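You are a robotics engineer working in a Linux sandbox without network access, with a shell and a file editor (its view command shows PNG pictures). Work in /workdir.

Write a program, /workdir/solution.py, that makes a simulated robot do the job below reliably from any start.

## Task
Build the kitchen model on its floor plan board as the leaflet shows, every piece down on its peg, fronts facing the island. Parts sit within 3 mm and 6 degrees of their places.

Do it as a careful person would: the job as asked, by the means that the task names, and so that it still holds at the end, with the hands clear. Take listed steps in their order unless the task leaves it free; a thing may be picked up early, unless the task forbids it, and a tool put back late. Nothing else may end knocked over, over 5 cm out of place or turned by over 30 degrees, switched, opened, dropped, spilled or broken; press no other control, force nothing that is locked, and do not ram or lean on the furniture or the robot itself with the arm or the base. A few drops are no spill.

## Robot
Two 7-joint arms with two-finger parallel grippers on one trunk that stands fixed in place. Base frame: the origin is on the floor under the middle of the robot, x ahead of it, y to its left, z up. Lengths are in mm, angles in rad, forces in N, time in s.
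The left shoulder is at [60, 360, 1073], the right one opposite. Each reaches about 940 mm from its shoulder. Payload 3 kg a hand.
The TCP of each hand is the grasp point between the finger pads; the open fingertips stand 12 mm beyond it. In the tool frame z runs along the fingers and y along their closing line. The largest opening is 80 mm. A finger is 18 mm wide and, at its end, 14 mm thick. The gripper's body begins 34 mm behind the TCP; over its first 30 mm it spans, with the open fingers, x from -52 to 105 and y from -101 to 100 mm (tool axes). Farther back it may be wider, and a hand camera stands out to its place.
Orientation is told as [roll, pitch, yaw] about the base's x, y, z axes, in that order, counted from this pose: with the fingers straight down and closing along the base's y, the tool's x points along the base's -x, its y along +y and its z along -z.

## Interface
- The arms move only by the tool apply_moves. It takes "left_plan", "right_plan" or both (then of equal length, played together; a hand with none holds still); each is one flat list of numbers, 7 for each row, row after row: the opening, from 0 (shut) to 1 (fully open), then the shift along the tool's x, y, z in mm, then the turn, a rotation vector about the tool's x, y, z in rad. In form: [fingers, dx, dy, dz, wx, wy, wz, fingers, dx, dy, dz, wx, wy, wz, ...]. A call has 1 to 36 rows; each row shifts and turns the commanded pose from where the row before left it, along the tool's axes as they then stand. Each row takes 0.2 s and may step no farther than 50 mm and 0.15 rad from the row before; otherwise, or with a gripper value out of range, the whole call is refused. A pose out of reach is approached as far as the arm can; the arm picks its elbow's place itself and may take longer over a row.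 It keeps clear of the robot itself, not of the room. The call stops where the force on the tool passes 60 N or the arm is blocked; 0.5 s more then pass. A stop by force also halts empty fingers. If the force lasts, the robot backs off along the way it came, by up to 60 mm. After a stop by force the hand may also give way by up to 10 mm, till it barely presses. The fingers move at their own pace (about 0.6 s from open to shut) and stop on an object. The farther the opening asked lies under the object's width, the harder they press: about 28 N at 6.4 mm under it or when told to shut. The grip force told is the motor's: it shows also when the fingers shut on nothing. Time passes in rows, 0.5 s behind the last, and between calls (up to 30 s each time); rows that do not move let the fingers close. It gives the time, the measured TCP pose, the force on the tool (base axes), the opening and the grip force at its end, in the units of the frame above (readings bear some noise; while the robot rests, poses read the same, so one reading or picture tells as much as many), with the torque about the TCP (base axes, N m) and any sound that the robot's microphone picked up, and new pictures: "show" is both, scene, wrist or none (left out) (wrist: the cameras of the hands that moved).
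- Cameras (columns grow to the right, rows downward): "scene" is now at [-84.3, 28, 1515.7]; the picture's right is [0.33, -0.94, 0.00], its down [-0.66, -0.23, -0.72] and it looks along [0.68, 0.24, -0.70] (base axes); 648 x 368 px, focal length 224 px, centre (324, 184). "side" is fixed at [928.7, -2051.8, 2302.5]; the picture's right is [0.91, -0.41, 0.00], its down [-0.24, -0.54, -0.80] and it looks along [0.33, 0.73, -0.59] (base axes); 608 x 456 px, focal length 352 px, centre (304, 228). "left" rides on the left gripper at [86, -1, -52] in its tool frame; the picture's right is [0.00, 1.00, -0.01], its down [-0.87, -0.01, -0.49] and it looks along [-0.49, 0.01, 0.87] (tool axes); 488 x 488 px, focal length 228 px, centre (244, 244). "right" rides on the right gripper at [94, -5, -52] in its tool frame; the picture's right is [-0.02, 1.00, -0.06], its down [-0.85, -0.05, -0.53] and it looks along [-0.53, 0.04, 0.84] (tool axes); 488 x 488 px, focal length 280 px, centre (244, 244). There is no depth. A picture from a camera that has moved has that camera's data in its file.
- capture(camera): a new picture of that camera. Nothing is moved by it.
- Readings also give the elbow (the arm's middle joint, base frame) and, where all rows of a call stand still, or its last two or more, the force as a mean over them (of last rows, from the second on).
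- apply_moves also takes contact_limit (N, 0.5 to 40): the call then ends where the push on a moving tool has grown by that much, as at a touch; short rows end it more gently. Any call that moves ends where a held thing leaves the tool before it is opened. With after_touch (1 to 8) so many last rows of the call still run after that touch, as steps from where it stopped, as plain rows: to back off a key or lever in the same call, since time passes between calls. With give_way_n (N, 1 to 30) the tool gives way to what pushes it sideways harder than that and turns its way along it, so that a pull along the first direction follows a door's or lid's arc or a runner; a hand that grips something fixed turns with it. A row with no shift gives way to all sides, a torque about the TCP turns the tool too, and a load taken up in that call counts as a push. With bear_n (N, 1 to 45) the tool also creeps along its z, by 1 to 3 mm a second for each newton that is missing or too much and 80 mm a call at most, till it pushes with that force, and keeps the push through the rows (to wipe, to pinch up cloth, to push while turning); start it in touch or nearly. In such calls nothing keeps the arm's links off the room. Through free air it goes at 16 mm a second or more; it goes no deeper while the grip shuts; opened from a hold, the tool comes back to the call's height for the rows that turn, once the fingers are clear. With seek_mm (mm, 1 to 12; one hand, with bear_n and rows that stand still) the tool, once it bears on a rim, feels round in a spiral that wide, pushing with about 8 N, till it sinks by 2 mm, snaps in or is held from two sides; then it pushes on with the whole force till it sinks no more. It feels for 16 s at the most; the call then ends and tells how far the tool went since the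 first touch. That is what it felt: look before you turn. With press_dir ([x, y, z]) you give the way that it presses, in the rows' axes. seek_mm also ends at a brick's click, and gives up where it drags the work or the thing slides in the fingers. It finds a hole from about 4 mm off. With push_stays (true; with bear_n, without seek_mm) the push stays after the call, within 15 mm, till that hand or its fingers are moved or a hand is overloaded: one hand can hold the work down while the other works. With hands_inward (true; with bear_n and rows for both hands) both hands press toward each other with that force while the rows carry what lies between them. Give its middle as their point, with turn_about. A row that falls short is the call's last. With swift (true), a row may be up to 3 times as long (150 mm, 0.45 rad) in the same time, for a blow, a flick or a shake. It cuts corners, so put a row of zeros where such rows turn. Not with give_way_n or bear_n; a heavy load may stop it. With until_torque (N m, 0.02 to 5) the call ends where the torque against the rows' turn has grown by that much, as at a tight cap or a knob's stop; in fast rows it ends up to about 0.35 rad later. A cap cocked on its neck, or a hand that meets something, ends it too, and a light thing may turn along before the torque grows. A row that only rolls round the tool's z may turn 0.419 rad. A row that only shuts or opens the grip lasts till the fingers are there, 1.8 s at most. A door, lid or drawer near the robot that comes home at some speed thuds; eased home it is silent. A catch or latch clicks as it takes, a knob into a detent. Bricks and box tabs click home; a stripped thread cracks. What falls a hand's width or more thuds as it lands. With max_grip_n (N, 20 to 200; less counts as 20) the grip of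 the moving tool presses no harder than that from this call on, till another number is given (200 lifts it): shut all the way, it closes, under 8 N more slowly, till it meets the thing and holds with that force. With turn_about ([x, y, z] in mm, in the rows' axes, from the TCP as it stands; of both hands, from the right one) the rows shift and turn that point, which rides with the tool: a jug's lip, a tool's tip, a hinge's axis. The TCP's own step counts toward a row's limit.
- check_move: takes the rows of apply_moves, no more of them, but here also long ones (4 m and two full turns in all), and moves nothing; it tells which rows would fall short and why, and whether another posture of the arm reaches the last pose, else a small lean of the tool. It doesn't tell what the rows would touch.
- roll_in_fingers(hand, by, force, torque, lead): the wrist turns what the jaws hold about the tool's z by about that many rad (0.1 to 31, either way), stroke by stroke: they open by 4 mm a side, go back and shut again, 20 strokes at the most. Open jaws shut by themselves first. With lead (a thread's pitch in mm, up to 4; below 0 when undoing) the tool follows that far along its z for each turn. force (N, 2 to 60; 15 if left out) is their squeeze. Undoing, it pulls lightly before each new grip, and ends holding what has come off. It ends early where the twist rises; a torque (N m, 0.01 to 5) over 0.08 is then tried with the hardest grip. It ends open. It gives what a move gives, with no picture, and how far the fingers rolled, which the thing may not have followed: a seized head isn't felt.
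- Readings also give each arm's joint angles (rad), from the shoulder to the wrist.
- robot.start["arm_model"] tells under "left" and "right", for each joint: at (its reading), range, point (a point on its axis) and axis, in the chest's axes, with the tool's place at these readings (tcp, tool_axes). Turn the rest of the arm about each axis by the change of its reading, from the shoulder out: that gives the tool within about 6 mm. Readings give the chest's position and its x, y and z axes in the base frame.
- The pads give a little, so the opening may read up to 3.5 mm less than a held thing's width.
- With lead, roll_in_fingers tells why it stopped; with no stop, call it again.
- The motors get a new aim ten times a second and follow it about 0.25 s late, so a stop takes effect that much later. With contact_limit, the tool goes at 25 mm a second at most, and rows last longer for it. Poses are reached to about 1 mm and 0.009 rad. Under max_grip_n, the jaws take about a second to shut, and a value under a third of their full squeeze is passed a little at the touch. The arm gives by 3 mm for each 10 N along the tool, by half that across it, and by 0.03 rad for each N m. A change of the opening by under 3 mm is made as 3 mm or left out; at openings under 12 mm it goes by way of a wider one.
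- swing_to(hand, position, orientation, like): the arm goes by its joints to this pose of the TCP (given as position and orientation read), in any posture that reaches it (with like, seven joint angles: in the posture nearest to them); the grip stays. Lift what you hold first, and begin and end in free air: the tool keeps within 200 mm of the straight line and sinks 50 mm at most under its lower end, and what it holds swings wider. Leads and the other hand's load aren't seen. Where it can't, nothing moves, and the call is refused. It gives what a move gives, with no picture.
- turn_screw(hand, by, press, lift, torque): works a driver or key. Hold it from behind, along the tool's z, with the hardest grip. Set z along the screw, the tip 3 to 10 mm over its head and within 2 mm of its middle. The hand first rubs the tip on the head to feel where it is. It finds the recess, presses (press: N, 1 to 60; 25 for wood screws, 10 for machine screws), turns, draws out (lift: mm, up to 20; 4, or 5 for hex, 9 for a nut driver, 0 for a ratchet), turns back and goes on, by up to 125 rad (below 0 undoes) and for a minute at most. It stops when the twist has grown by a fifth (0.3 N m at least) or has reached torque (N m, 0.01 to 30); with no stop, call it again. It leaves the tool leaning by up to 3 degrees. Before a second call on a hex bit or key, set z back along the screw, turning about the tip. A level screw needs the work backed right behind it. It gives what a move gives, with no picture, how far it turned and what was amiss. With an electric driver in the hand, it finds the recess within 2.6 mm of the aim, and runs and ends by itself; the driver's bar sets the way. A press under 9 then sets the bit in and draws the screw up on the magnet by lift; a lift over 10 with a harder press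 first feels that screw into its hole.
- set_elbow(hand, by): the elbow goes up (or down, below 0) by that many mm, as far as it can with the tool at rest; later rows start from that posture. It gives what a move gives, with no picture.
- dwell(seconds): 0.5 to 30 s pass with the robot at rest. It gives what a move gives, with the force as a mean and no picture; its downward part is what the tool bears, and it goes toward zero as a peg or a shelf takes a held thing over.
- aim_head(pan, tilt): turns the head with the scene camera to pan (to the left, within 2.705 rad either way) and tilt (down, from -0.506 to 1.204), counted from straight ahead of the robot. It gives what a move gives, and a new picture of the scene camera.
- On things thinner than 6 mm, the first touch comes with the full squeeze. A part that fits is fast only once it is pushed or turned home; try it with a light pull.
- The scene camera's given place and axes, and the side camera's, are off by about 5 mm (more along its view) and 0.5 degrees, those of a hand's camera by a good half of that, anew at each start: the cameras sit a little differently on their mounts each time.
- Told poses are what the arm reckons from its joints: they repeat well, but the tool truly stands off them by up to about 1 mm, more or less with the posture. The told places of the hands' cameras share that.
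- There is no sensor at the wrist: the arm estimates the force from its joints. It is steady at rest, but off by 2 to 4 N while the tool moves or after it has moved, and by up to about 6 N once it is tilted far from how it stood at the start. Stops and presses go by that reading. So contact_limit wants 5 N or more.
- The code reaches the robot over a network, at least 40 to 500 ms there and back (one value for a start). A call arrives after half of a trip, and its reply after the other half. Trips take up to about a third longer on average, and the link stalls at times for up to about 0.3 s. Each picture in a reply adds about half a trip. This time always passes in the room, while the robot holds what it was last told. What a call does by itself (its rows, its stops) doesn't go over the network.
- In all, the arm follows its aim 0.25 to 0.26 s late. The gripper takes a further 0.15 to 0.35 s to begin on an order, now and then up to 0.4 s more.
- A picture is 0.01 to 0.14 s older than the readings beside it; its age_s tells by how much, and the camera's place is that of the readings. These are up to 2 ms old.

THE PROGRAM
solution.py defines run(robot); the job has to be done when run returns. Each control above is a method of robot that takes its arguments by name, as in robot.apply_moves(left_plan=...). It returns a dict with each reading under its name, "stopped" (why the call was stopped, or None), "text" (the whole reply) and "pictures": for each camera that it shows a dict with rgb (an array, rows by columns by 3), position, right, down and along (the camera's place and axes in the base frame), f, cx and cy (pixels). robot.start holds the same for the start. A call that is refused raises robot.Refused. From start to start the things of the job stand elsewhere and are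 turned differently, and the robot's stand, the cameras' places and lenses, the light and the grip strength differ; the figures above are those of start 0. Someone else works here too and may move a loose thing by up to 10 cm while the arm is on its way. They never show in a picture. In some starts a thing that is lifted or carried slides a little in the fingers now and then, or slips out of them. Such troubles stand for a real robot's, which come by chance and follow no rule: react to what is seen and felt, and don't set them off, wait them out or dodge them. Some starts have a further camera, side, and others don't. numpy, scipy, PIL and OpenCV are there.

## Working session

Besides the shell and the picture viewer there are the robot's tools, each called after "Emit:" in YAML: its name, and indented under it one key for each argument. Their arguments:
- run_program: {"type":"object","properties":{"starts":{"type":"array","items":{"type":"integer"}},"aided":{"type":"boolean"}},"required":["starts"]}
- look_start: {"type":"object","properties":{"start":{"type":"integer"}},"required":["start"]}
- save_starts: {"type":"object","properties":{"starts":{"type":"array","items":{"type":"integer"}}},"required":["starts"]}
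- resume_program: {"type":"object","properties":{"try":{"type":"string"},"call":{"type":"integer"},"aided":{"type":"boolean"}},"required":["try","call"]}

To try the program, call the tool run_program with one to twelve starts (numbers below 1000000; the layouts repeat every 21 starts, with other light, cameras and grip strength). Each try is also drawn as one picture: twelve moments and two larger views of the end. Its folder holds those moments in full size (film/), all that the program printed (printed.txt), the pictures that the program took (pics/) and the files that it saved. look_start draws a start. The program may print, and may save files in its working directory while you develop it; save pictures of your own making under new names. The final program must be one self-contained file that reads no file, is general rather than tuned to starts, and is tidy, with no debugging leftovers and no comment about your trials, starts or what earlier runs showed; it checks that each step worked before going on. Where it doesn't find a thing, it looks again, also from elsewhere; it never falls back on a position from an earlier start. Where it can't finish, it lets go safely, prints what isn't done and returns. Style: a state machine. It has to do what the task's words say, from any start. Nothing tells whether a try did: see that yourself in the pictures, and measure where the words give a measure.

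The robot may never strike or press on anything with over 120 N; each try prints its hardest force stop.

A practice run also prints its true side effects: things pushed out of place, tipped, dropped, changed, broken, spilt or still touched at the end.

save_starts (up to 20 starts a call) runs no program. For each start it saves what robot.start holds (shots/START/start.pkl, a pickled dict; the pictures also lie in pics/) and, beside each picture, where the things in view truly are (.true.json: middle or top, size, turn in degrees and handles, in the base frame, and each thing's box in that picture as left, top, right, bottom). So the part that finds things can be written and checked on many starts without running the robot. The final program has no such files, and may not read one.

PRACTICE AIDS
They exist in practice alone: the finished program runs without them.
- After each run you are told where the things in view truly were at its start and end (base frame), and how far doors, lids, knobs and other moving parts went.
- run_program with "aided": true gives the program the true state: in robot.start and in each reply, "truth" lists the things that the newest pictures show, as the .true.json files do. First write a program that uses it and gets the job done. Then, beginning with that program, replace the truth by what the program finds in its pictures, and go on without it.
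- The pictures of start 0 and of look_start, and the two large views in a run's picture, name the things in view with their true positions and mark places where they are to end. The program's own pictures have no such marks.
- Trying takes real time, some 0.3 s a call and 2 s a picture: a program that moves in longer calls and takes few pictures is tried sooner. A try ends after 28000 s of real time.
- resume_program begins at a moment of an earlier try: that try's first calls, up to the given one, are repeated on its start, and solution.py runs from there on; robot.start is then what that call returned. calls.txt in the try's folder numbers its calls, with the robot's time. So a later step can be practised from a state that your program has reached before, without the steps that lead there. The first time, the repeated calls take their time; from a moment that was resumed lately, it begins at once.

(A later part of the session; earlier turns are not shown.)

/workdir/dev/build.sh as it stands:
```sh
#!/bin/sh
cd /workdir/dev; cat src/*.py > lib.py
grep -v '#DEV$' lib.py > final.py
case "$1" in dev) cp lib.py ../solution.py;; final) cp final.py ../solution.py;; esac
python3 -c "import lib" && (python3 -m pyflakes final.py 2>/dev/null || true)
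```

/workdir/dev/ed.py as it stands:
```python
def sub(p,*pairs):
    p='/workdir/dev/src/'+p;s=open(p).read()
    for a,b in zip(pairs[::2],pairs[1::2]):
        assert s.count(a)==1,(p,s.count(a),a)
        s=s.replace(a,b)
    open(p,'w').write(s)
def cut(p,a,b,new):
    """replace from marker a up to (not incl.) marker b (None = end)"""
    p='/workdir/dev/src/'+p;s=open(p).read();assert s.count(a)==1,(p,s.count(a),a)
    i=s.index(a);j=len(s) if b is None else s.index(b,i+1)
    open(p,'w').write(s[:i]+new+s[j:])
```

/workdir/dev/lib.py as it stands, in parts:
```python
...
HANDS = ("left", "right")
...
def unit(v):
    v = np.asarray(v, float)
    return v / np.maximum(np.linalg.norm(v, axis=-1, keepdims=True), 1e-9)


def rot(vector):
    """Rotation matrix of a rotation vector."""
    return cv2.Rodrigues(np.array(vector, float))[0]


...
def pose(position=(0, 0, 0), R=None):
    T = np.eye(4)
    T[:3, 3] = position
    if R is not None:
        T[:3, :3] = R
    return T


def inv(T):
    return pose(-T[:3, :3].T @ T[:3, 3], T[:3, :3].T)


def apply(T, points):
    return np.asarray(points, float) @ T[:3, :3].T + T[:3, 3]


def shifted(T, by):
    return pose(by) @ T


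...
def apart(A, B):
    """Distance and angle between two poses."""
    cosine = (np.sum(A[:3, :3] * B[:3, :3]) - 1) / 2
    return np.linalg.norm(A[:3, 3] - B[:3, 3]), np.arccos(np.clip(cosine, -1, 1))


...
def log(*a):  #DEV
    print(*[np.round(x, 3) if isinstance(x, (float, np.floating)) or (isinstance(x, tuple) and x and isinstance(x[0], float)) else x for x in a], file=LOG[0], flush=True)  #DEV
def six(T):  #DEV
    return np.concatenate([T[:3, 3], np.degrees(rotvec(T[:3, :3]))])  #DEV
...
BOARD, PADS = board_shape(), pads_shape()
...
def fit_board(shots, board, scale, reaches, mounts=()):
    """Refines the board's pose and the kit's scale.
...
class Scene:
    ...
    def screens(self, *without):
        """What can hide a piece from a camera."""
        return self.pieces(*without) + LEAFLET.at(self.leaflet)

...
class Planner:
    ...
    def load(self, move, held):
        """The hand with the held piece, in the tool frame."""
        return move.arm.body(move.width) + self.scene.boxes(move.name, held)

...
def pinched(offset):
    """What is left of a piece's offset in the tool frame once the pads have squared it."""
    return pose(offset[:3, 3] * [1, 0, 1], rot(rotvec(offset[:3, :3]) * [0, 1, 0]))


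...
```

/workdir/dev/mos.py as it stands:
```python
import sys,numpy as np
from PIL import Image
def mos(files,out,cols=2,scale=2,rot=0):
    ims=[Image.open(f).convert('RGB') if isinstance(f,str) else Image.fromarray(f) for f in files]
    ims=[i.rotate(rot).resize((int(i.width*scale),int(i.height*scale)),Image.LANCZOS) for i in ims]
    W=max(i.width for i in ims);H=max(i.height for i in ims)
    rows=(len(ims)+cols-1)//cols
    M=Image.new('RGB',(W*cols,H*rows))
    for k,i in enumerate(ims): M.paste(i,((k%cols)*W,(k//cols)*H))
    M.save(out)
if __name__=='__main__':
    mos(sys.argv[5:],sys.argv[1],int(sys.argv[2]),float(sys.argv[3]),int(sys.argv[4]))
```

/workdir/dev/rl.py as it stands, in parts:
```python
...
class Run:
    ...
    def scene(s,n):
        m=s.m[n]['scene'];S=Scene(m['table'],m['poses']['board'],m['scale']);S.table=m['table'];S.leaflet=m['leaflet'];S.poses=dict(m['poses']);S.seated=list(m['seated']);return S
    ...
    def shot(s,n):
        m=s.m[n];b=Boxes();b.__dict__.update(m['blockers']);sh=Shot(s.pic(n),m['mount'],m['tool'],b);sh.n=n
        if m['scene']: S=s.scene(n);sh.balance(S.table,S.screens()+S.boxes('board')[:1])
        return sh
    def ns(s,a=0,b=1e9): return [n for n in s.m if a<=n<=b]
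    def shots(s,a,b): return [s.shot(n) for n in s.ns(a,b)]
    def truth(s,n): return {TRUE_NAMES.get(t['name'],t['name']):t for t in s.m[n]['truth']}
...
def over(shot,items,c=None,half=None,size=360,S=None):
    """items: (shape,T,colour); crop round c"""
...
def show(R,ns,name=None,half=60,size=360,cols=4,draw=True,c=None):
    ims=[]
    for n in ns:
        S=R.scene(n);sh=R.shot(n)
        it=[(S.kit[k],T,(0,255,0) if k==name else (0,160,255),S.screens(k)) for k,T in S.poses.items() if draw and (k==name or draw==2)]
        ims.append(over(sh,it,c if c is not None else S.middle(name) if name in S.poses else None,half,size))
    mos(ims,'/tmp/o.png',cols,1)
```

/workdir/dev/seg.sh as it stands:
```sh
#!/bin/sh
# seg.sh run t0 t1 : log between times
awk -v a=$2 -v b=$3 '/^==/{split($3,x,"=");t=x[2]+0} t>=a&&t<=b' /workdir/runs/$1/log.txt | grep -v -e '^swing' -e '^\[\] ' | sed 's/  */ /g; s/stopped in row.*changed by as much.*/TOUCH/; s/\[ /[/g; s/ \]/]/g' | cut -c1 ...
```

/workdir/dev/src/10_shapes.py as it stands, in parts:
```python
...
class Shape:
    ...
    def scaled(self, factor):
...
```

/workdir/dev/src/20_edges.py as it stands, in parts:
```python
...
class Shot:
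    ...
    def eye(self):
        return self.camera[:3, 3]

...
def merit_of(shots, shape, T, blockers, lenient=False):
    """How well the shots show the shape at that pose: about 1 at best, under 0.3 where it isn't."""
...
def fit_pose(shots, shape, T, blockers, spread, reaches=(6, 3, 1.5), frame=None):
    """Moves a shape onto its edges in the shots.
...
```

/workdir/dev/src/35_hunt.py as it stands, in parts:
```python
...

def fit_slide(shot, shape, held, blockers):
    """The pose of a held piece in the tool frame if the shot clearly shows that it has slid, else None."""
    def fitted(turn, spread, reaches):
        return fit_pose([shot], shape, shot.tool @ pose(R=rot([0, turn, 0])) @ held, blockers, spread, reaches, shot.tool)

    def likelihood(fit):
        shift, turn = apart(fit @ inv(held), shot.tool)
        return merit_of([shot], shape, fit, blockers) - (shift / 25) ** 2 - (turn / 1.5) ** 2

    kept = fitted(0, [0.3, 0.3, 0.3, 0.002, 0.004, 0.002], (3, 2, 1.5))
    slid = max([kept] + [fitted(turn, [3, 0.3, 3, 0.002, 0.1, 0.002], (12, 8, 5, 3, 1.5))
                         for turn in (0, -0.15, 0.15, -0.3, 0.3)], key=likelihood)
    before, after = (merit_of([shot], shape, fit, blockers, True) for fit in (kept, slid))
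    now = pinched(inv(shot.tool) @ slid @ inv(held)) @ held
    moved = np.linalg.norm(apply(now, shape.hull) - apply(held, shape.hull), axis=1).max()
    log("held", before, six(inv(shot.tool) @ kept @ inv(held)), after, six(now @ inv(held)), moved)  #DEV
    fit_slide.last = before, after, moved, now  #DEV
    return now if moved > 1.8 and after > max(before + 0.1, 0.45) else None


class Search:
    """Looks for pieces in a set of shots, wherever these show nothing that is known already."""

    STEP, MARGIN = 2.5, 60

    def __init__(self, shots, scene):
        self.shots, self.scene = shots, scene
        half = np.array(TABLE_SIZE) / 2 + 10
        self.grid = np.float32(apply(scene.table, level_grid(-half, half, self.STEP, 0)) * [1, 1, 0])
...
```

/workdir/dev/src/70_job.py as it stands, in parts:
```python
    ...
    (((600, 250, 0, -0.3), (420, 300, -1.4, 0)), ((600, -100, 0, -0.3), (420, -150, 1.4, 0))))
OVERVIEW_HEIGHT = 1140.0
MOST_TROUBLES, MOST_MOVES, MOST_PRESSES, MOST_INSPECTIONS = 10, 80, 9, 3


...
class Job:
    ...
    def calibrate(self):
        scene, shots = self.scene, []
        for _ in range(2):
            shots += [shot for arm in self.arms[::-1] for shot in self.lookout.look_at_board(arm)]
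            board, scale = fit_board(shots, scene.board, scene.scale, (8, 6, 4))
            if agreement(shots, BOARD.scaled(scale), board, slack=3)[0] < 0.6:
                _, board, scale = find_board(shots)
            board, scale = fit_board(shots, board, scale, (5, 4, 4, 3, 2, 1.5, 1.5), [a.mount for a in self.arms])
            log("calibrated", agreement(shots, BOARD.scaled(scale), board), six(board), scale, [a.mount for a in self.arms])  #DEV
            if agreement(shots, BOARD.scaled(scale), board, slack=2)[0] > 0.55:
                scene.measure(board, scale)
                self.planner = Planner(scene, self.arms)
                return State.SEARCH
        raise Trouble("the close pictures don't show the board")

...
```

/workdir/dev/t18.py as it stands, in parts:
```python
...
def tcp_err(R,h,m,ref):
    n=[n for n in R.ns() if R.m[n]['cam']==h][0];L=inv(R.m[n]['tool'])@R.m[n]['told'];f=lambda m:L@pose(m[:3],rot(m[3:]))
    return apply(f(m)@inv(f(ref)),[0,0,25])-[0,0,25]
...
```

```bash
cd /workdir/dev; sh seg.sh 013_start6 517 523 220; cat > /tmp/a.py <<'E'
from rl import *
R=Run('013_start6')
show(R,[277,281,287,293],None,size=400,draw=False)
for n in (277,281,287): print(six(R.m[n]['tool']), R.truth(n).get('dishwasher'))
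E
PYTHONPATH=. python3 /tmp/a.py
```

```text
== CHOOSE t=517.8
route dishwasher 0.001 0.884
move dishwasher right tool [549.49 -288.92 759.15] [-0. -0. -1.] 31.83 48.83 grip [0. 0. 27.9] to [560.8 196.07 743.98] True 0.0
== REACH t=517.8
 pic 277 right
sight dishwasher [-0.35 0.5 0. 0. 0. 0.52] tool [1.67 -1.51 -123.75 0.23 -0.11 0.33]
 ERR dishwasher [-0.1 0.2 -0.3] yaw 0.5 tilt 0.0 0
== GRASP t=522.6
 pic 281 right
sight dishwasher [0.51 0.39 0. 0. 0. 0.74] tool [2.57 -1.13 -0.45 0.11 0.17 0.49]
 ERR dishwasher [-0.1 0.8 -0.3] yaw 1.2 tilt 0.0 0
closed 31.9 31.83 [0.4 -0.6 0.8]Traceback (most recent call last):
  File "/tmp/a.py", line 1, in <module>
    from rl import *
  File "/workdir/dev/rl.py", line 2, in <module>
    from lib import *
  File "/workdir/dev/lib.py", line 8, in <module>
    import cv2
ModuleNotFoundError: No module named 'cv2'
```

```bash
cd /workdir/dev; echo $PYTHONPATH; cp /tmp/a.py a.py; python3 a.py
```

```text
[ 548.9  -291.1   882.9   -73.32  164.18   -0.26] {'name': 'dishwasher block', 'centre': [549.0, -289.0, 756.0], 'size': [31.0, 32.0, 49.0], 'yaw': 48.0, 'tilt': 0, 'foot_top_z': [731.0, 780.0]}
[ 548.1  -290.9   759.6    74.17 -163.89    0.28] {'name': 'dishwasher block', 'centre': [549.0, -289.0, 756.0], 'size': [31.0, 32.0, 49.0], 'yaw': 48.0, 'tilt': 0, 'foot_top_z': [731.0, 780.0]}
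[552.3  193.8  833.1    0.99 179.77  -0.09] {'name': 'dishwasher block', 'centre': [552.0, 193.0, 805.0], 'size': [31.0, 32.0, 49.0], 'yaw': -1.0, 'tilt': 1, 'foot_top_z': [780.0, 829.0]}
```

View /tmp/o.png

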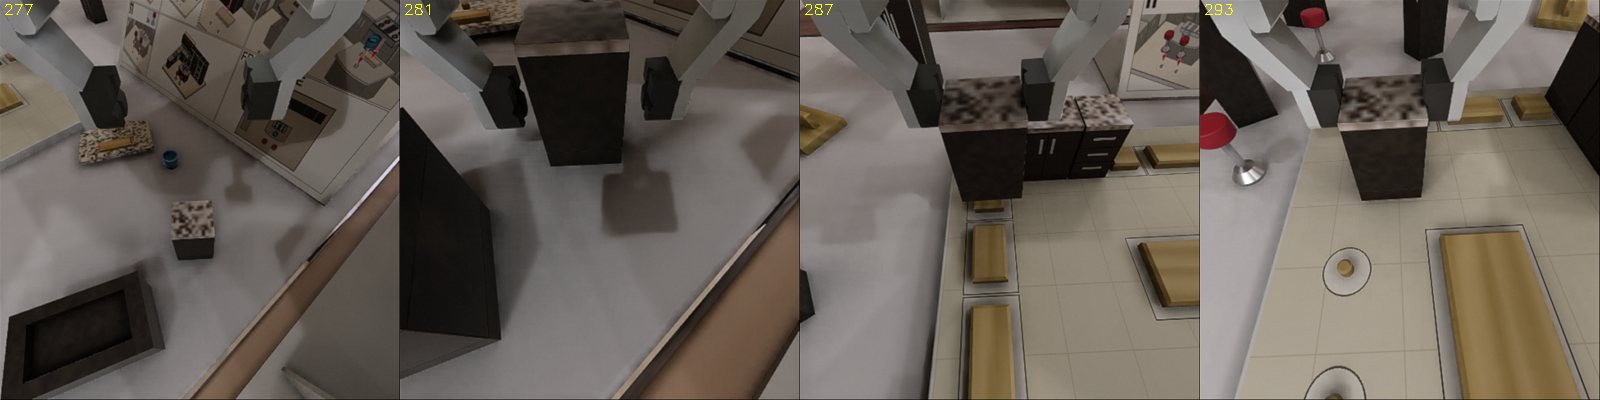

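```bash
cd /workdir/runs; for d in 013_start6 013_start10 013_start4 013_start18; do echo $d; awk '/^move/{n=$2} /^closed/{c=$0; f=1} /^  ERR/&&f&&$2==n{print "  ", n, c, $0; f=0}' $d/log.txt | sed 's/  */ /g' | cut -c1-120; done; cat 013_start6/printed.txt | tail -20 | cut -c1-300
```

```text
013_start6
 corner closed 33.8 33.952 [-0.8 1.8 1.4] ERR corner [ 2.4 0.2 -0.1] yaw 0.0 tilt 0.2 0
 narrow closed 31.2 31.83 [-0.1 -0.6 2.4] ERR narrow cabinet [-0.3 -0. 0.3] yaw -0.3 tilt 0.2 0
 drawers closed 31.7 31.83 [-1.8 0.7 0.2] ERR drawers [ 1.4 0.5 -0.6] yaw -0.4 tilt 0.2 0
 drawers closed 31.2 31.83 [-0.6 0.5 0.6] ERR drawers [-0.6 0.4 0.3] yaw -0.0 tilt 0.2 0
 dishwasher closed 31.9 31.83 [ 0.4 -0.6 0.8] ERR dishwasher [ 0.3 0.8 23.9] yaw 0.4 tilt 0.2 1
013_start10
 corner closed 30.0 30.028 [-0.3 -0.6 -0.8] ERR corner [ 0.2 -0.1 1.4] yaw 0.0 tilt 0.3 1
 narrow closed 27.3 28.151 [ 1.3 -0.4 -0.4] ERR narrow cabinet [ 1.3 -0.2 1.1] yaw -0.7 tilt 0.3 0
 drawers closed 28.1 28.151 [0.4 1.5 1. ] ERR drawers [0.5 0.1 1.4] yaw -0.2 tilt 0.0 0
 dishwasher closed 28.1 28.151 [ 0.3 0.1 -1.1] ERR dishwasher [1.4 0.5 1.5] yaw -0.4 tilt 0.1 0
 sink closed 27.3 28.151 [ 0.6 -0.8 -1.8] ERR sink [1. 0.7 1.4] yaw -0.0 tilt 0.1 0
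 wide closed 28.1 28.151 [0.5 0.3 0.4] ERR wide cabinet [0. 0.2 1.4] yaw 0.0 tilt 0.2 0
 wall closed 28.1 28.151 [ 1.7 -0.4 0.4] ERR wall [-0.8 -0.6 0.6] yaw 0.6 tilt 0.2 0
 wall closed 28.1 28.151 [-0.3 0.3 -1.1] ERR wall [0.3 0.4 1. ] yaw 0.7 tilt 0.1 0
 microwave closed 27.2 28.151 [ 1. -0.3 -1.9] ERR microwave [ 0.5 -0.5 0.9] yaw 0.7 tilt 0.2 0
 fridge closed 28.1 28.151 [ 0. -0.8 -2.5] ERR fridge [0.4 0.3 0.7] yaw -0.4 tilt 0.3 0
 oven closed 28.1 28.151 [ 0.1 -0.8 -1.3] ERR oven [-0.1 0.2 17.5] yaw -0.4 tilt 0.0 0
 oven closed 28.2 28.151 [ 1.7 -1.8 -0.4] ERR oven [ 0.1 -1.1 19.8] yaw -0.4 tilt 0.5 1
 oven closed 27.3 28.151 [ 1.2 -2.1 -1.1] ERR oven [1. 0.4 0.9] yaw -0.4 tilt 0.4 0
 pantry closed 28.2 28.151 [ 0.2 -1.2 0.2] ERR pantry [-0.4 1.1 18.6] yaw -0.2 tilt 0.2 0
013_start4
 corner closed 29.8 29.722 [ 1.1 0.8 -0.4] ERR corner [0.7 0.1 0.7] yaw -0.0 tilt 0.2 0
 oven closed 27.8 27.864 [0.6 0.9 1.1] ERR oven [-0.9 -0.1 0.6] yaw -0.3 tilt 0.2 0
 drawers closed 28.0 27.864 [ 0.4 0.9 -1.6] ERR drawers [ 0.1 0.3 -0.4] yaw 0.1 tilt 0.1 1
 narrow closed 27.8 27.864 [ 1.2 -0.1 -2.3] ERR narrow cabinet [ 0.7 -0.3 0.6] yaw -1.2 tilt 0.2 0
 drawers closed 27.4 27.864 [-0.6 -1.2 -0.7] ERR drawers [-0. -0.9 0.6] yaw 0.9 tilt 0.1 0
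 dishwasher closed 27.8 27.864 [-2. -0.7 -1. ] ERR dishwasher [-2. -0.5 0.4] yaw 0.1 tilt 0.4 0
 sink closed 27.8 27.864 [ 0.3 0.4 -1. ] ERR sink [ 1.4 0.3 -0.1] yaw -0.1 tilt 0.3 0
 fridge closed 48.8 48.298 [ 0.3 -0.9 0.4] ERR fridge [-0.4 -0.1 -0.2] yaw -1.3 tilt 0.3 0
 wide closed 27.8 27.864 [ 2.3 -0.2 -2.6] ERR wide cabinet [1.7 0.2 0.6] yaw -0.2 tilt 0.2 0
 wall closed 27.8 27.864 [-0.1 0.9 -0.1] ERR wall [0. 0.3 0.5] yaw -0.2 tilt 0.4 0
 microwave closed 27.8 27.864 [ 2.2 0.7 -1.4] ERR microwave [-0. -0.5 0.1] yaw 0.1 tilt 0.3 0
 fridge closed 27.6 27.864 [-1.1 -3.2 0.9] ERR fridge [-0.4 -0.3 0.6] yaw -0.5 tilt 0.3 0
 oven closed 28.0 27.864 [ 1.8 -1.6 -0.2] ERR oven [-0.4 0.2 0. ] yaw 0.6 tilt 0.1 0
 pantry closed 27.8 27.864 [ 1.2 1.6 -0.9] ERR pantry [ 0.3 -0.4 0.3] yaw -0.0 tilt 0.4 0
 island closed 8.4 9.753 [ 0.5 2.3 -0.3] ERR island [0.7 0.8 0.7] yaw 0.1 tilt 0.1 0
 slab closed 52.0 52.942 [ 0.8 1. -2.1] ERR slab [1.9 0. 0.2] yaw 0.2 tilt 0.2 0
 slab closed 32.2 32.509 [ 1.5 -2.2 -0.1] ERR slab [0.1 0.3 0.1] yaw -0.3 tilt 0.1 0
 wall closed 27.6 27.864 [-1.1 1.3 -2.1] ERR wall [ 1. 0.2 -0. ] yaw 0.0 tilt 0.1 0
 drawers closed 27.8 27.864 [ 0. -3.5 -4.5] ERR drawers [-0.2 -0.2 0.4] yaw -0.1 tilt 0.3 0
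 wall closed 27.8 27.864 [ 0.2 0.9 -0.2] ERR wall [ 0.3 -0.7 0.6] yaw -0.2 tilt 0.2 0
 bowl closed 15.2 16.719 [ 1.8 1.2 -2. ] ERR bowl [-0. 0.7 -0.2] yaw 0.0 tilt 0.3 0
 hob closed 45.8 46.441 [ 0.7 0.3 -1.7] ERR hob [0.7 0.4 0.7] yaw 0.1 tilt 0.3 0
 right closed 17.2 18.576 [-1.1 -1.9 0. ] ERR right stool [ 4.9 -38.1 -0.4] yaw 0.0 tilt 0.0 0
013_start18
 microwave closed 29.2 29.317 [-1.6 -0.9 1.1] ERR microwave [ 0.3 -0. 0.3] yaw 0.3 tilt 0.3 0
 corner closed 29.4 29.317 [-1.6 0.2 1.3] ERR corner [ 0.8 -1.2 -1.6] yaw -0.7 tilt 2.7 0
 narrow closed 29.2 29.317 [-2.1 0.3 1. ] ERR narrow cabinet [0.1 0.9 0. ] yaw 0.3 tilt 0.2 0
 drawers closed 25.3 25.408 [-0.5 0.8 2.2] ERR drawers [ 0.1 -0.1 -1. ] yaw 0.3 tilt 0.3 0
 drawers closed 28.6 29.317 [-0.4 0.6 -0.9] ERR drawers [-0.4 0.6 -0.5] yaw 0.5 tilt 0.1 0
 dishwasher closed 29.5 29.317 [-0.1 -0.9 -0.5] ERR dishwasher [-0.8 -0.3 0.5] yaw 0.1 tilt 0.2 0
 sink closed 29.2 29.317 [-2.4 -0.7 2.9] ERR sink [ 0.6 0.1 -0.1] yaw 0.3 tilt 0.2 0
 wide closed 29.2 29.317 [-1. 1.5 2.3] ERR wide cabinet [-0. 0.2 -0.3] yaw 0.2 tilt 0.2 0
carry: the right arm was stopped (it fell short)
carry: the right arm was stopped (it fell short)
carry: the right arm was stopped (it fell short)
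carry: the right arm was stopped (it fell short)
carry: the right arm was stopped (it fell short)
carry: the right arm was stopped (stopped in row 2 (right hand): the force on the tool passed its limit at 60 N (the readings are from after the stop); the commanded pose is now the measured one)
carry: the right arm was stopped (it fell short)
carry: the right arm was stopped (it fell short)
carry: the right arm was stopped (it fell short)
carry: the right arm was stopped (it fell short)
Not on their pegs: dishwasher, sink, wide cabinet, wall, microwave, fridge, oven, pantry, island, slab, bowl, hob, left stool, right stool
```

```bash
cd /workdir/runs; grep -e '^move' -e '^held' 013_start10/log.txt | sed 's/  */ /g' | cut -c1-190 | awk '/^move/{print; k=0} /^held/{if(k++<1)print}' | tail -32 | sed 's/tool \[[^]]*\]//' | cut -c1-150
```

```text
held 0.807 [ 0.14 0.56 -0.25 0.07 0.34 -0.02] 0.843 [ 0.18 0. -0.09 0. 0.9 0. ] 0.636
move narrow cabinet right  [ 0. 0. -1.] 28.151 45.151 grip [ 0. 0. 38.66] to [640.47 175.07 757.85] True 0.0
held 0.723 [ 0.05 -0.4 0.3 -0.01 0.33 -0.02] 0.751 [-0.22 -0. 0.59 -0. 0.7 -0. ] 0.855
move drawers left  [ 0. 0. -1.] 28.151 45.151 grip [ 0. 0. 38.66] to [644.81 143.67 757.85] True 0.0
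move drawers left  [ 0.21 0.15 -0.97] 28.151 45.151 grip [ 0.91 0. 38.55] to [643.27 144.89 757.85] True 0.0
move drawers left  [-0.21 -0.15 -0.97] 28.151 45.151 grip [-0.91 0. 38.55] to [643.26 144.29 757.85] True 0.0
move drawers left  [ 0.4 0.3 -0.87] 28.151 45.151 grip [ 2.6 0. 38.2] to [643.94 143.37 757.85] True 0.0
held 0.791 [-0.35 0.36 0.02 0. 0.11 0.01] 0.854 [-1.33 0. 0.84 0. 0.5 0. ] 1.677
move dishwasher left  [ 0. -0. -1.] 28.151 45.151 grip [ 0. 0. 25.08] to [608.4 205.98 757.85] True 0.0
held 0.678 [-0.03 0.53 0.11 0.05 0.03 -0.03] 0.73 [0.74 0. 0.09 0. 1.04 0. ] 1.235
move sink left  [ 0. 0. -1.] 28.151 45.151 grip [ 0. 0. 38.66] to [573.55 203.4 757.85] True 0.0
held 0.641 [0.47 0.33 0.36 0.02 0.61 0.02] 0.66 [0.43 0. 0.48 0. 1.05 0. ] 1.435
move wide cabinet left  [-0.09 0.49 -0.87] 28.151 45.151 grip [-19.09 0. 38.2 ] to [526.83 198.52 757.85] True 0.0
held 0.138 [-0.17 0.77 0.28 -0.01 -0.06 0.04] 0.185 [ 0.02 -0. 0.21 -0. 1.21 -0. ] 1.217
move wall left  [ 0. -0. -1.] 28.151 45.151 grip [ 0. -6.57 86.08] to [662.58 179.09 757.85] True 0.0
move wall left  [ 0.12 0.59 -0.8 ] 28.151 72.59 grip [-0.91 -6.57 78.73] to [663.11 179.48 757.85] True 0.6
move wall left  [-0.73 0.47 -0.5 ] 28.151 45.151 grip [-41.01 -6.57 95.09] to [441.25 448.1 746.59] False 0.0
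held 0.895 [-0.57 0.19 -0.32 0.01 -0.14 -0.01] 0.905 [ 0.04 -0. -0.85 -0. -0.7 -0. ] 1.966
move wall left  [-0. -0. -1.] 28.151 45.151 grip [ 0. -6.57 86.08] to [662.26 179.29 757.85] True 0.0
held 0.88 [0.08 0.5 0.12 0.14 0.13 0.16] 0.88 [0.04 0. 0.23 0. 0.24 0. ] 0.589
move microwave left  [ 0. -0. -1.] 28.151 45.151 grip [ 0. 0. 96.84] to [646.23 116.85 757.85] True 0.0
held 0.834 [-0.02 -0.07 -0.09 0.33 0.07 0. ] 0.834 [-0.02 0. -0.09 0. 0.07 0. ] 0.146
move fridge left  [-0. -0. -1.] 28.151 45.151 grip [ 0. 0. 84.84] to [650.18 78.04 757.85] True 0.0
held 0.889 [-0.22 0.23 0.08 0.12 0.02 -0.03] 0.89 [-0.38 0. 0.1 0. 0.17 0. ] 0.455
move oven left  [-0. -0. -1.] 28.151 45.151 grip [ 0. 0. 84.84] to [654.13 36.48 757.85] True 0.0
held 0.753 [-0.05 0.17 0. 0.07 -0.06 0.01] 0.753 [-0.05 0. 0. 0. -0.06 0. ] 0.138
move oven right  [-0. 0. -1.] 28.151 45.151 grip [ 0. 0. 84.84] to [653.88 36.81 757.85] True 0.0
held 0.449 [-0.77 -0.35 -0.03 0.07 -0.28 -0. ] 0.502 [-1.57 -0. -0.8 0. 0.21 0. ] 1.845
move oven right  [ 0.01 0.26 -0.97] 28.151 45.151 grip [ 0.91 0. 96.72] to [654.5 35.94 757.85] True 0.0
held 0.81 [ 0.27 -0.49 0.74 -0.29 0.07 0.06] 0.821 [-0.2 0. 1.04 0. 0.36 -0. ] 1.151
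move pantry right  [-0.09 -0.24 -0.97] 28.151 45.151 grip [ 0.91 0. 84.72] to [657.84 7.28 757.85] True 0.0
held 0.575 [ 0.21 -0.77 -0.06 -0.02 0.11 -0.02] 0.587 [ 0.37 -0. -0.08 0. 0.14 -0. ] 0.593
```

```bash
cd /workdir/dev; python3 sm.py '013_start10' 0 3000 250 | head -50; python3 sm.py '013_start18' 0 3000 250 | head -30
```

```text
##### 013_start10
 L6 L6
74 SEARCH L23 unsure [wall, narrow cabinet, drawers, sink] missing [] L6 found [wall, corner, narrow cabinet, drawers, dishwasher, sink, wide cabinet] unsure [drawers] missing [] L3 found [corner, narrow cabinet, drawers, dishwasher, sink, wide cabin
258 #165 corner L E#180[corn -0.0 0.2 1.7 y0 t0/1] (-0.2,0.4:-0.1)
301 #185 narrow cabinet R (0.2,0.2:-0.1)
340 #210 drawers L !!#217 GRASP was stopped ( 2 (left hand): the force on the tool changed by as much as was asked; 
364 SEARCH L6 found [] unsure [] missing []
388 #241 drawers L !!#246 GRASP was stopped ( 5 (left hand): the arm was blocked (forearm on something outside); 
413 SEARCH L6 found [] unsure [] missing []
440 #274 drawers L !!#278 GRASP was stopped ( 2 (left hand): the force on the tool changed by as much as was asked; 
458 SEARCH L6 found [] unsure [] missing []
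478 #301 drawers L E#318[draw 0.4 -0.2 1.8 y-0 t0/0] (-0.0,0.2:0.1)
519 #323 dishwasher L (-0.3,-0.5:-0.1)
559 #348 sink L (-0.0,-0.3:0.6)
594 #369 wide cabinet L (-0.4,0.3:0.2) !!#395 CHOOSE no hand can get the wall to its peg
634 SEARCH L5 found [] unsure [] missing [] !!#418 CHOOSE no hand can get the wall to its peg
671 SEARCH L5 found [] unsure [] missing [] !!#433 CHOOSE no hand can get the wall to its peg
694 SEARCH L5 found [] unsure [] missing [] !!#448 CHOOSE no hand can get the wall to its peg
716 SEARCH L5 found [] unsure [] missing [] !!#463 CHOOSE no hand can get the wall to its peg
736 SEARCH L5 found [wall] unsure [] missing [] E#478[wall 290.2 -513.5 -32.5 y35 t93/0] !!#478 CHOOSE no hand can get the wall to its peg
757 SEARCH L7 found [wall] unsure [] missing [] E#499[wall 65.1 -83.4 10.8 y-33 t0/0]
793 #499 wall L ?#504 wall 0.214 E#504[wall 65.2 -84.0 10.8 y-34 t0/0]
824 SEARCH L7 found [wall] unsure [] missing []
850 #525 wall L !!#528 GRASP was stopped ( 20 (left hand): the force on the tool changed by as much as was asked; 
880 SEARCH MOVED#528[wall -3 -7 0 y-1 t0] L6 found [] unsure [] missing []
906 #551 wall L>tbl
941 #572 wall L (0.2,-0.1:-0.1)
976 #593 microwave L (0.4,0.3:-0.1)
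1013 #615 fridge L (0.5,-0.2:-0.1)
1050 #636 oven L E#648[oven -0.1 0.2 17.5 y-0 t0/0] !!#648 CARRY was stopped (it fell short) ~#654 H [0. 6.7 0.2] E#654[oven 0.1 -0.1 10.9 y-0 t0/1] E#657[oven 0.3 -0.4 11.0 y-0 t0/0]
1093 #663 oven R E#681[oven 0.1 -1.1 19.8 y-0 t0/1] !!#681 CARRY was stopped (it fell short) E#687[oven 0.8 -1.1 19.5 y0 t0/1] E#690[oven -0.0 -1.0 19.8 y0 t0/1] !!#690 SET_DOWN was stopped (it fell short) ~#695 H [-2.8 6. 2.1] E#695[oven 0.8 1.4 13.
1150 #704 oven R (0.2,-0.3:0.1)
1175 #725 pantry R E#732[pant 0.3 -1.2 1.3 y4 t0/0] E#739[pant -0.4 1.1 18.6 y-0 t0/0] !!#739 CARRY was stopped (it fell short) E#745[pant 1.3 1.3 18.8 y-1 t0/0] E#748[pant 1.9 1.6 18.2 y0 t0/0] !!#748 SET_DOWN was stopped (it fell short) E#753[pant 
1283 FINISH
##### 013_start18
 L6 L6
95 SEARCH L23 unsure [microwave, oven, pantry, wide cabinet] missing [] L6 unsure [microwave, oven, pantry] missing [] L5 found [microwave, fridge, oven, pantry] unsure [oven, pantry] missing [] L4 found [microwave, fridge, oven, pantry] unsure [oven
373 #181 microwave L>tbl
419 #201 corner L ~#215 H [-2.9 2.6 2.8] E#218[corn 0.0 -2.2 -1.7 y-0 t0/3] (-0.5,0.0:-0.7)
462 #223 narrow cabinet L (0.1,-0.2:-0.1)
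500 #244 drawers L>tbl ~#258 H [-2.6 0.9 0.4]
544 #266 drawers L ?#286 corner 0.332 (-0.2,-0.4:-0.0)
595 SEARCH L7 found [] unsure [] missing []
636 #314 dishwasher L (0.5,0.0:-0.0)
684 #335 sink R ~#357 L [-0.5 0.4 7.3] ~#360 H [-1.3 1. 7.4] E#360[sink 1.3 0.9 -0.8 y0 t7/0] E#363[sink 1.4 0.3 -0.5 y0 t0/7] (-0.1,0.3:6.7) E#369[sink 1.8 0.6 -1.0 y-0 t0/7] (1.7,-0.3:1.5)
762 #375 wide cabinet R (0.0,0.3:-0.1)
804 #396 wall L MOVED#402[wall -1 -18 -21 y1 t54] ?#406 wall 0.102 ?#406 pantry 0.246 E#406[wall 3.0 18.0 21.5 y0 t0/54] !!#406 GRASP the wall isn't between the fingers
832 SEARCH MOVED#406[wall -1 1 -20 y3 t78] L7 found [wall] unsure [] missing [] !!#429 CHOOSE no hand can get the wall to its peg
871 SEARCH L6 found [] unsure [] missing [] !!#449 CHOOSE no hand can get the wall to its peg
928 SEARCH L6 found [] unsure [] missing [] !!#469 CHOOSE no hand can get the wall to its peg
968 SEARCH L6 found [] unsure [] missing [] !!#489 CHOOSE no hand can get the wall to its peg
1011 SEARCH L6 found [] unsure [] missing [] !!#507 CHOOSE no hand can get the wall to its peg
1048 SEARCH L6 found [] unsure [] missing [] !!#525 CHOOSE no hand can get the wall to its peg
1081 SEARCH L6 found [] unsure [] missing [] !!#543 CHOOSE no hand can get the wall to its peg
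1117 SEARCH L6 found [] unsure [] missing [] !!#561 CHOOSE no hand can get the wall to its peg
1151 SEARCH L6 found [] unsure [] missing [] !!#579 CHOOSE no hand can get the wall to its peg
1187 FINISH
```

```bash
cd /workdir/dev; cat t19.py t18.py; time python3 t19.py 013_start18 013_start7 2>&1 | cut -c1-220
```

```text
from t18 import *
for r in sys.argv[1:]:
    R=Run(r);fn=f'/workdir/data/ref{r}.pkl';shots=[R.shot(n) for n in R.ns()[4:16]];S=R.scene(R.ns()[5]);M={h:np.zeros(6) for h in HANDS}
    ref=pickle.load(open(fn,'rb')) if os.path.exists(fn) else {h:[R.m[n]['mount'] for n in R.ns()[17:] if R.m[n]['cam']==h][0] for h in HANDS}
    for s in shots: s.mount=M[R.m[s.n]['cam']]
    t=time.time();B,sc=fit_board(shots,S.board,S.scale,(8,6,4));a=agreement(shots, BOARD.scaled(sc), B, slack=3)[0];B,sc=fit_board(shots,B,sc,(5,4,4,3,2,1.5,1.5),list(M.values()))
    print(r,*[tcp_err(R,h,M[h],ref[h]).round(1) for h in HANDS],np.round([a,agreement(shots,BOARD.scaled(sc),B,slack=2)[0],min(fit_board.fit)],2),(apply(B,BOARD.middle*sc)-R.truth(R.ns()[5])['board']['centre']).round(1),round(sc-R.scene(R.ns()[17]).scale,4),round(time.time()-t,1))
from rl import *
import lib,os
def tposes(R,n,S):
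    out={}
    for name,t in R.truth(n).items():
        if name in S.kit and t['tilt']<1.5 and name not in('rest','slab','wall'):
            T=pose(R=rot_z(np.radians(t['yaw'])));T[:3,3]=t['centre']-T[:3,:3]@S.kit[name].middle;out[name]=T
    return out
def reference(R):
    ref={}
    for h in HANDS:
        ns=[n for n in R.ns()[16:] if R.m[n]['cam']==h];ns=sorted(ns,key=lambda n:R.m[n]['tool'][2,3])[:50]
        m=R.m[ns[0]]['mount'].copy();D=[]
        for n in ns:
            S=R.scene(n);sh=R.shot(n);sh.mount=m;P=tposes(R,n,S);S.poses.update(P);D+=[(sh,S.kit[k],T,S.screens(k)) for k,T in P.items() if k!='board' and np.linalg.norm(T[:3,3]-sh.eye)<300]
        for reach in (8,5,3,2,2):
            M=[(Match(sh,s,T,b,reach),T) for sh,s,T,b in D]
            def err(x): m[:]=x;return np.concatenate([a.errors(T) for a,T in M])
            m[:]=robust_solve(err,m.copy(),np.array([4,4,6,.01,.01,.01]),max(.5*reach,.8))
        ref[h]=m.copy()
    return ref
def tcp_err(R,h,m,ref):
    n=[n for n in R.ns() if R.m[n]['cam']==h][0];L=inv(R.m[n]['tool'])@R.m[n]['told'];f=lambda m:L@pose(m[:3],rot(m[3:]))
    return apply(f(m)@inv(f(ref)),[0,0,25])-[0,0,25]
if __name__=='__main__':
  for r in sys.argv[1:]:
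    R=Run(r);fn=f'/workdir/data/ref{r}.pkl'
    if not os.path.exists(fn): pickle.dump(reference(R),open(fn,'wb'))
    ref=pickle.load(open(fn,'rb'));ns=R.ns()[4:16];S=R.scene(R.ns()[17]);M={h:[R.m[n]['mount'] for n in R.ns()[17:] if R.m[n]['cam']==h][0].copy() for h in HANDS}
    shots=[R.shot(n) for n in ns]
    for s in shots: s.mount=M[R.m[s.n]['cam']]
    a=[tcp_err(R,h,M[h],ref[h]).round(1) for h in HANDS]
    B,sc=fit_board(shots,S.board,S.scale,Boxes(),(4,3,3,2,2,2,1.5,1.5),list(M.values()))
    print(r,*a,'more:',*[tcp_err(R,h,M[h],ref[h]).round(1) for h in HANDS],round(agreement(shots,BOARD.scaled(sc),B)[0],2),np.round([agreement([s],BOARD.scaled(sc),B)[0] for s in shots],1), round(sc-S.scale,4))
013_start18 [ 1.9 -1.1 -1.2] [ 1.5  0.8 -1.3] [0.68 0.84 0.34] [-1.5 -0.4  0.1] 0.0069 1.5
013_start7 [ 1.2  0.7 -1. ] [ 0.4 -0.8  0.7] [0.68 0.95 0.88] [-0.2 -1.4 -0.1] 0.0026 1.5
real	0m3.891s
user	0m5.522s
sys	0m0.090s
```

```bash
cd /workdir/dev; ls /workdir/data/ref*; cat > a.py <<'E'
from t18 import *
for r in ['013_start18']:
  for reaches in [(5,4,4,3,2,1.5,1.5),(7,6,5,5,4,4,3,3,2,1.5,1.5),(5,5,5,5,4,4,4,3,3,2,1.5,1.5)]:
    R=Run(r);fn=f'/workdir/data/ref{r}.pkl';shots=[R.shot(n) for n in R.ns()[4:16]];S=R.scene(R.ns()[5]);M={h:np.zeros(6) for h in HANDS}
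    ref=pickle.load(open(fn,'rb'))
    for s in shots: s.mount=M[R.m[s.n]['cam']]
    B,sc=fit_board(shots,S.board,S.scale,(8,6,4));B,sc=fit_board(shots,B,sc,reaches,list(M.values()))
    print(np.round(fit_board.fit,2),sc,[tcp_err(R,h,M[h],ref[h]).round(1) for h in HANDS],[M[h]*[1,1,1,1000,1000,1000] for h in HANDS])
mos([over(s,[(BOARD.scaled(sc),B,(0,255,0))],size=400) for s in shots[:12]],'/tmp/o.png',4,1)
E
python3 a.py
```

```text
/workdir/data/ref012_start16.pkl
/workdir/data/ref012_start17.pkl
/workdir/data/ref013_start10.pkl
/workdir/data/ref013_start18.pkl
/workdir/data/ref013_start2.pkl
/workdir/data/ref013_start4.pkl
/workdir/data/ref013_start6.pkl
[0.89 0.95 0.91 0.88 0.94 0.9  0.86 0.72 0.89 0.77 0.86 0.34] 0.984147700640025 [array([ 1.9, -1.1, -1.2]), array([ 1.5,  0.8, -1.3])] [array([ 0.86,  1.23,  6.76,  0.22,  4.17, -6.71]), array([-0.99, -1.67,  3.04, -2.36, -6.3 , -4.02])]
[0.91 0.96 0.91 0.94 0.93 0.9  0.87 0.72 0.89 0.78 0.86 0.87] 0.978967347751755 [array([0.5, 0. , 0.2]), array([-0.1,  0.2,  0.4])] [array([ 2.35,  1.55,  8.69,  0.4 ,  1.01, -5.87]), array([-1.64, -0.85,  5.21, -0.04, -4.12, -0.66])]
[0.9  0.96 0.91 0.94 0.94 0.9  0.87 0.72 0.89 0.78 0.86 0.87] 0.9789826153392042 [array([0.5, 0. , 0.2]), array([-0.1,  0.2,  0.4])] [array([ 2.35,  1.55,  8.69,  0.41,  1.  , -5.85]), array([-1.63, -0.85,  5.2 , -0.05, -4.15, -0.64])]
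```

```bash
cd /workdir/dev; python3 - <<'E'
from ed import *
sub('70_job.py','slack=3)[0] < 0.6','slack=3)[0] < 0.4','(5, 4, 4, 3, 2, 1.5, 1.5), [a.mount for a in self.arms])','CALIBRATION_REACHES, [arm.mount for arm in self.arms])',
'OVERVIEW_HEIGHT = 1140.0\n','OVERVIEW_HEIGHT = 1140.0\nCALIBRATION_REACHES = (7, 6, 5, 5, 5, 4, 4, 3, 3, 2, 1.5, 1.5)\n')
E
sed -i 's/(5,4,4,3,2,1.5,1.5)/CALIBRATION_REACHES/' t19.py; sh build.sh; python3 t19.py 013_start2 013_start4 013_start6 013_start10 013_start18 012_start16 012_start17 013_start0 013_start7 013_start17 013_start19 2>&1 | cut -c1-220; cat t14.py t15.py
```

```text
013_start2 [-0.4 -0.4 -0.4] [-0.   0.9  0.7] [0.65 0.84 0.74] [-0.8  0.1 -0.6] -0.0012 2.1
013_start4 [ 0.1  0.2 -0.3] [ 0.3  0.2 -0.2] [0.7  0.92 0.73] [-0.7 -0.3 -0.6] 0.0021 2.2
013_start6 [-0.1  0.1  0.4] [-0.   0.1 -0.1] [0.66 0.94 0.87] [-0.1  0.4 -0.5] 0.0017 2.2
013_start10 [ 0.3  0.1 -0.1] [ 0.2 -0.4  0.5] [0.72 0.97 0.92] [ 0.3 -0.2 -0.7] 0.0013 2.3
013_start18 [0.5 0.  0.2] [-0.1  0.2  0.4] [0.68 0.9  0.72] [-1.1  0.1 -0.4] 0.0017 2.2
012_start16 [ 0.5 -0.  -0.2] [ 0.4  0.  -0.6] [0.88 0.99 0.94] [-0.6  0.4 -0.3] 0.0011 2.3
012_start17 [ 0.4  0.2 -0.3] [ 0.1 -0.1  0. ] [0.9  0.98 0.85] [-0.2 -0.   0. ] 0.0008 2.2
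013_start0 [0.1 0.  0.3] [ 0.  -0.2  0.3] [0.77 0.97 0.87] [-0.1 -0.3 -0.4] 0.0002 2.2
013_start7 [ 1.3  0.7 -1. ] [ 0.5 -0.9  0.7] [0.68 0.95 0.88] [-0.2 -1.4 -0.1] 0.0029 2.2
013_start17 [ 0.6 -0.1 -0.6] [ 0.5 -0.2 -0. ] [0.9  0.98 0.85] [-0.3  0.   0.1] 0.0014 2.1
013_start19 [ 0.1 -0.3 -0.5] [ 0.7 -0.1  0.2] [0.73 0.93 0.74] [-0.1 -0.1 -1. ] 0.0026 2.1
from hv import *
import lib
lib.LOG[0]=open('/dev/null','w')
def cases(pat):
  for r in sorted(glob.glob('/workdir/runs/'+pat)):
    R=Run(r[14:]);cnt={}
    for m in moves(R):
        k=m['name']
        for j,n in enumerate(m['hover'][:2]+m['press'][:1]):
            S=R.scene(n)
            if k not in S.poses: continue
            ts=[t for t in R.m[n]['truth'] if TRUE_NAMES.get(t['name'])==('stool' if k in STOOLS else k)]
            if not ts: continue
            t=min(ts,key=lambda t:np.linalg.norm(S.middle(k)-t['centre']))
            if np.abs(S.middle(k)-t['centre']).max()>1.6 or abs(np.degrees(np.arccos(min(1,S.poses[k][2,2])))-t['tilt'])>2.5: continue
            cnt[k]=cnt.get(k,0)+1
            if cnt[k]<=6: yield r[18:],R,n,k,j,S
if __name__=='__main__':
  C=[(r,n,k,j,S,R.shot(n)) for r,R,n,k,j,S in cases('012_*')]
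  pickle.dump(C,open('/tmp/held.pkl','wb'));print(len(C),collections.Counter(c[2] for c in C))
from rl import *
import lib
lib.LOG[0]=open('/dev/null','w')
C=pickle.load(open('/tmp/held.pkl','rb'))
def foot(A,B): return np.linalg.norm(A[:3,3]-B[:3,3])
rng=np.random.default_rng(0);N=0;st=[];gaps=[]
for r,n,k,j,S,sh in C:
    shape=kit_at(S.scale)[k];held=inv(sh.tool)@S.poses[k]
    a=fit_slide(sh,shape,held,S.screens(k));b,af,mv,_=fit_slide.last;gaps.append((af-b)*(mv>1.8))
    if a is not None or (af-b>.1 and mv>1.8): print('FALSE' if a is not None else 'near',r,n,k,j,np.round([b,af,mv],2))
    if j==0:
      for _ in range(3):
        h=pose((rng.normal(0,1.5),0,rng.uniform(-4,0)),rot([0,rng.uniform(-.3,.3),0]))@held
        a=fit_slide(sh,shape,h,S.screens(k));e=foot(h if a is None else a,held);st.append(e)
        if e>2: print('miss' if a is None else 'off',r,n,k,np.round([*fit_slide.last[:3],foot(h,held),e,np.degrees(apart(h if a is None else a,held)[1])],2))
print(len(st),np.percentile(st,[50,75,90]))
```

```bash
cd /workdir/dev; cat hv.py; python3 - <<'E'
from ed import *
cut('35_hunt.py','def fit_slide(','class Search','''def sag_of(shape, held, down):
    """How far a held piece can slide that way (in the tool frame) and still be between the pads."""
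    return np.clip(8 - np.min(apply(held, shape.hull) @ down), 0, 30)


def fit_slide(shot, shape, held, blockers):
    """The pose of a held piece in the tool frame if the shot clearly shows that it has slid, else None."""
    down = unit(-shot.tool[2, :3] * [1, 0, 1])

    def fitted(drop, turn, spread, reaches):
        guess = shot.tool @ pose(R=rot([0, turn, 0])) @ shifted(held, drop * down)
        return fit_pose([shot], shape, guess, blockers, spread, reaches, shot.tool)

    def likelihood(fit):
        change = inv(shot.tool) @ fit @ inv(held)
        drop = max(0, change[:3, 3] @ down)
        return (merit_of([shot], shape, fit, blockers) - np.sum((change[:3, 3] - drop * down) ** 2) / 25 ** 2
                - min(drop, 8) / 250 - (apart(change, np.eye(4))[1] / 1.5) ** 2)

    starts = [(0, turn) for turn in (0, -0.15, 0.15, -0.3, 0.3)]
    starts += itertools.product(np.arange(5, sag_of(shape, held, down), 6), (0, -0.2, 0.2))
    kept = fitted(0, 0, [0.3, 0.3, 0.3, 0.002, 0.004, 0.002], (3, 2, 1.5))
    slid = max([kept] + [fitted(*start, [3, 0.3, 3, 0.002, 0.1, 0.002], (12, 8, 5, 3, 1.5)) for start in starts], key=likelihood)
    before, after = (merit_of([shot], shape, fit, blockers, True) for fit in (kept, slid))
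    now = pinched(inv(shot.tool) @ slid @ inv(held)) @ held
    moved = np.linalg.norm(apply(now, shape.hull) - apply(held, shape.hull), axis=1).max()
    log("held", before, six(inv(shot.tool) @ kept @ inv(held)), after, six(now @ inv(held)), moved)  #DEV
    fit_slide.last = before, after, moved, now  #DEV
    return now if moved > 1.8 and after > max(before + 0.1, 0.45) else None


''')
E
sh build.sh; cat > a.py <<'E'
from rl import *
import time
ims=[]
for r,k,ns in (('013_start6','dishwasher',[287,293]),('013_start10','oven',[648,681,687]),('013_start10','pantry',[739,745]),('013_start10','wide cabinet',[None])):
    R=Run(r)
    if ns==[None]: ns=R.ns(380,395)[:1]
    for n in ns:
        S=R.scene(n);sh=R.shot(n);held=inv(sh.tool)@S.poses[k];t=time.time()
        a=fit_slide(sh,S.kit[k],held,S.screens(k));print(n,a is not None,time.time()-t)
        ims.append(over(sh,[(S.kit[k],sh.tool@held,(255,0,0),S.screens(k)),(S.kit[k],sh.tool@fit_slide.last[3],(0,255,0),S.screens(k))],size=400))
mos(ims,'/tmp/o.png',4,1)
E
python3 a.py
```

```text
from rl import *
import re
def moves(R):
    """per move: name, seatflag, sight pics, hover pics, release pic"""
    out=[];st=''
    for l in open(R.d+'/log.txt'):
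        if l.startswith('=='): st=l.split()[1]
        elif l.startswith('move '): out.append(dict(name=re.match(r'move (.*) (left|right) tool',l)[1],seat='True' in l,sight=[],hover=[],press=[],rel=None,bad=False))
        elif l.startswith('TROUBLE') and out: out[-1]['bad']=True
        elif l.startswith('  pic') and out and not out[-1]['bad']:
            n=int(l.split()[1]);m=out[-1]
            if st in('REACH','GRASP'): m['sight'].append(n)
            elif st=='CARRY': m['hover'].append(n)
            elif st=='SEAT': m['press'].append(n)
            elif st=='RELEASE': m['rel']=n
    return out
if __name__=='__main__':
  for r in sorted(glob.glob('/workdir/runs/'+sys.argv[1])):
    R=Run(r[14:]);E={}
    for m in moves(R):
        if m['rel'] and m['seat'] and m['name'] in R.truth(m['rel']) and m['name'] in R.truth(m['hover'][0]):
            n=m['hover'][0];S=R.scene(n);k=m['name'];t=R.m[n]['tool'];x=unit(t[:3,0]*[1,1,0]);A=np.array([x,np.cross(x,UP),UP])
            a=A@(S.middle(k)-R.truth(n)[k]['centre']);S=R.scene(m['rel'])
            b=A@(apply(S.seat(k),S.kit[k].middle)-R.truth(m['rel'])[k]['centre'])
            if max(abs(a).max(),abs(b).max())<2.5: E.setdefault(R.m[n]['cam'],[]).append([*a,*b])
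    for h,v in E.items(): print(r[14:],h,len(v),'held,seat err',np.mean(v,0),np.std(v,0))
held 0.036 [ 0.05 -0.13  0.06  0.    0.   -0.  ] 0.851 [-0.19 -0.   24.6   0.    0.57 -0.  ] 24.753
287 True 0.1552417278289795
held 0.021 [ 0.04  0.2   0.06 -0.02  0.01  0.02] 0.868 [-0.24 -0.   24.01 -0.    0.53 -0.  ] 24.153
293 True 0.15172338485717773
held 0.753 [-0.05  0.17  0.    0.07 -0.06  0.01] 0.875 [-0.05  0.   17.82  0.   -0.01 -0.  ] 17.825
648 True 0.12449908256530762
held 0.449 [-0.77 -0.35 -0.03  0.07 -0.28 -0.  ] 0.876 [-1.58  0.   20.2  -0.    0.23  0.  ] 20.33
681 True 0.1249997615814209
held 0.435 [-0.17  0.38  0.09 -0.1  -0.04  0.01] 0.697 [-2.49 -0.   20.25  0.    0.39 -0.  ] 20.53
687 True 0.12859654426574707
held 0.575 [ 0.21 -0.77 -0.06 -0.02  0.11 -0.02] 0.884 [ 5.4   0.   17.92  0.   -0.21 -0.  ] 18.754
739 True 0.12021517753601074
held 0.532 [ 0.14 -0.01 -0.04 -0.19  0.13  0.05] 0.821 [ 4.71 -0.   17.77  0.    0.5  -0.  ] 18.507
745 True 0.1213693618774414
held 0.135 [-0.15  0.73  0.27 -0.01 -0.05  0.04] 0.365 [-0.47  0.    0.46  0.   -2.07 -0.  ] 2.745
382 False 0.10873198509216309
```

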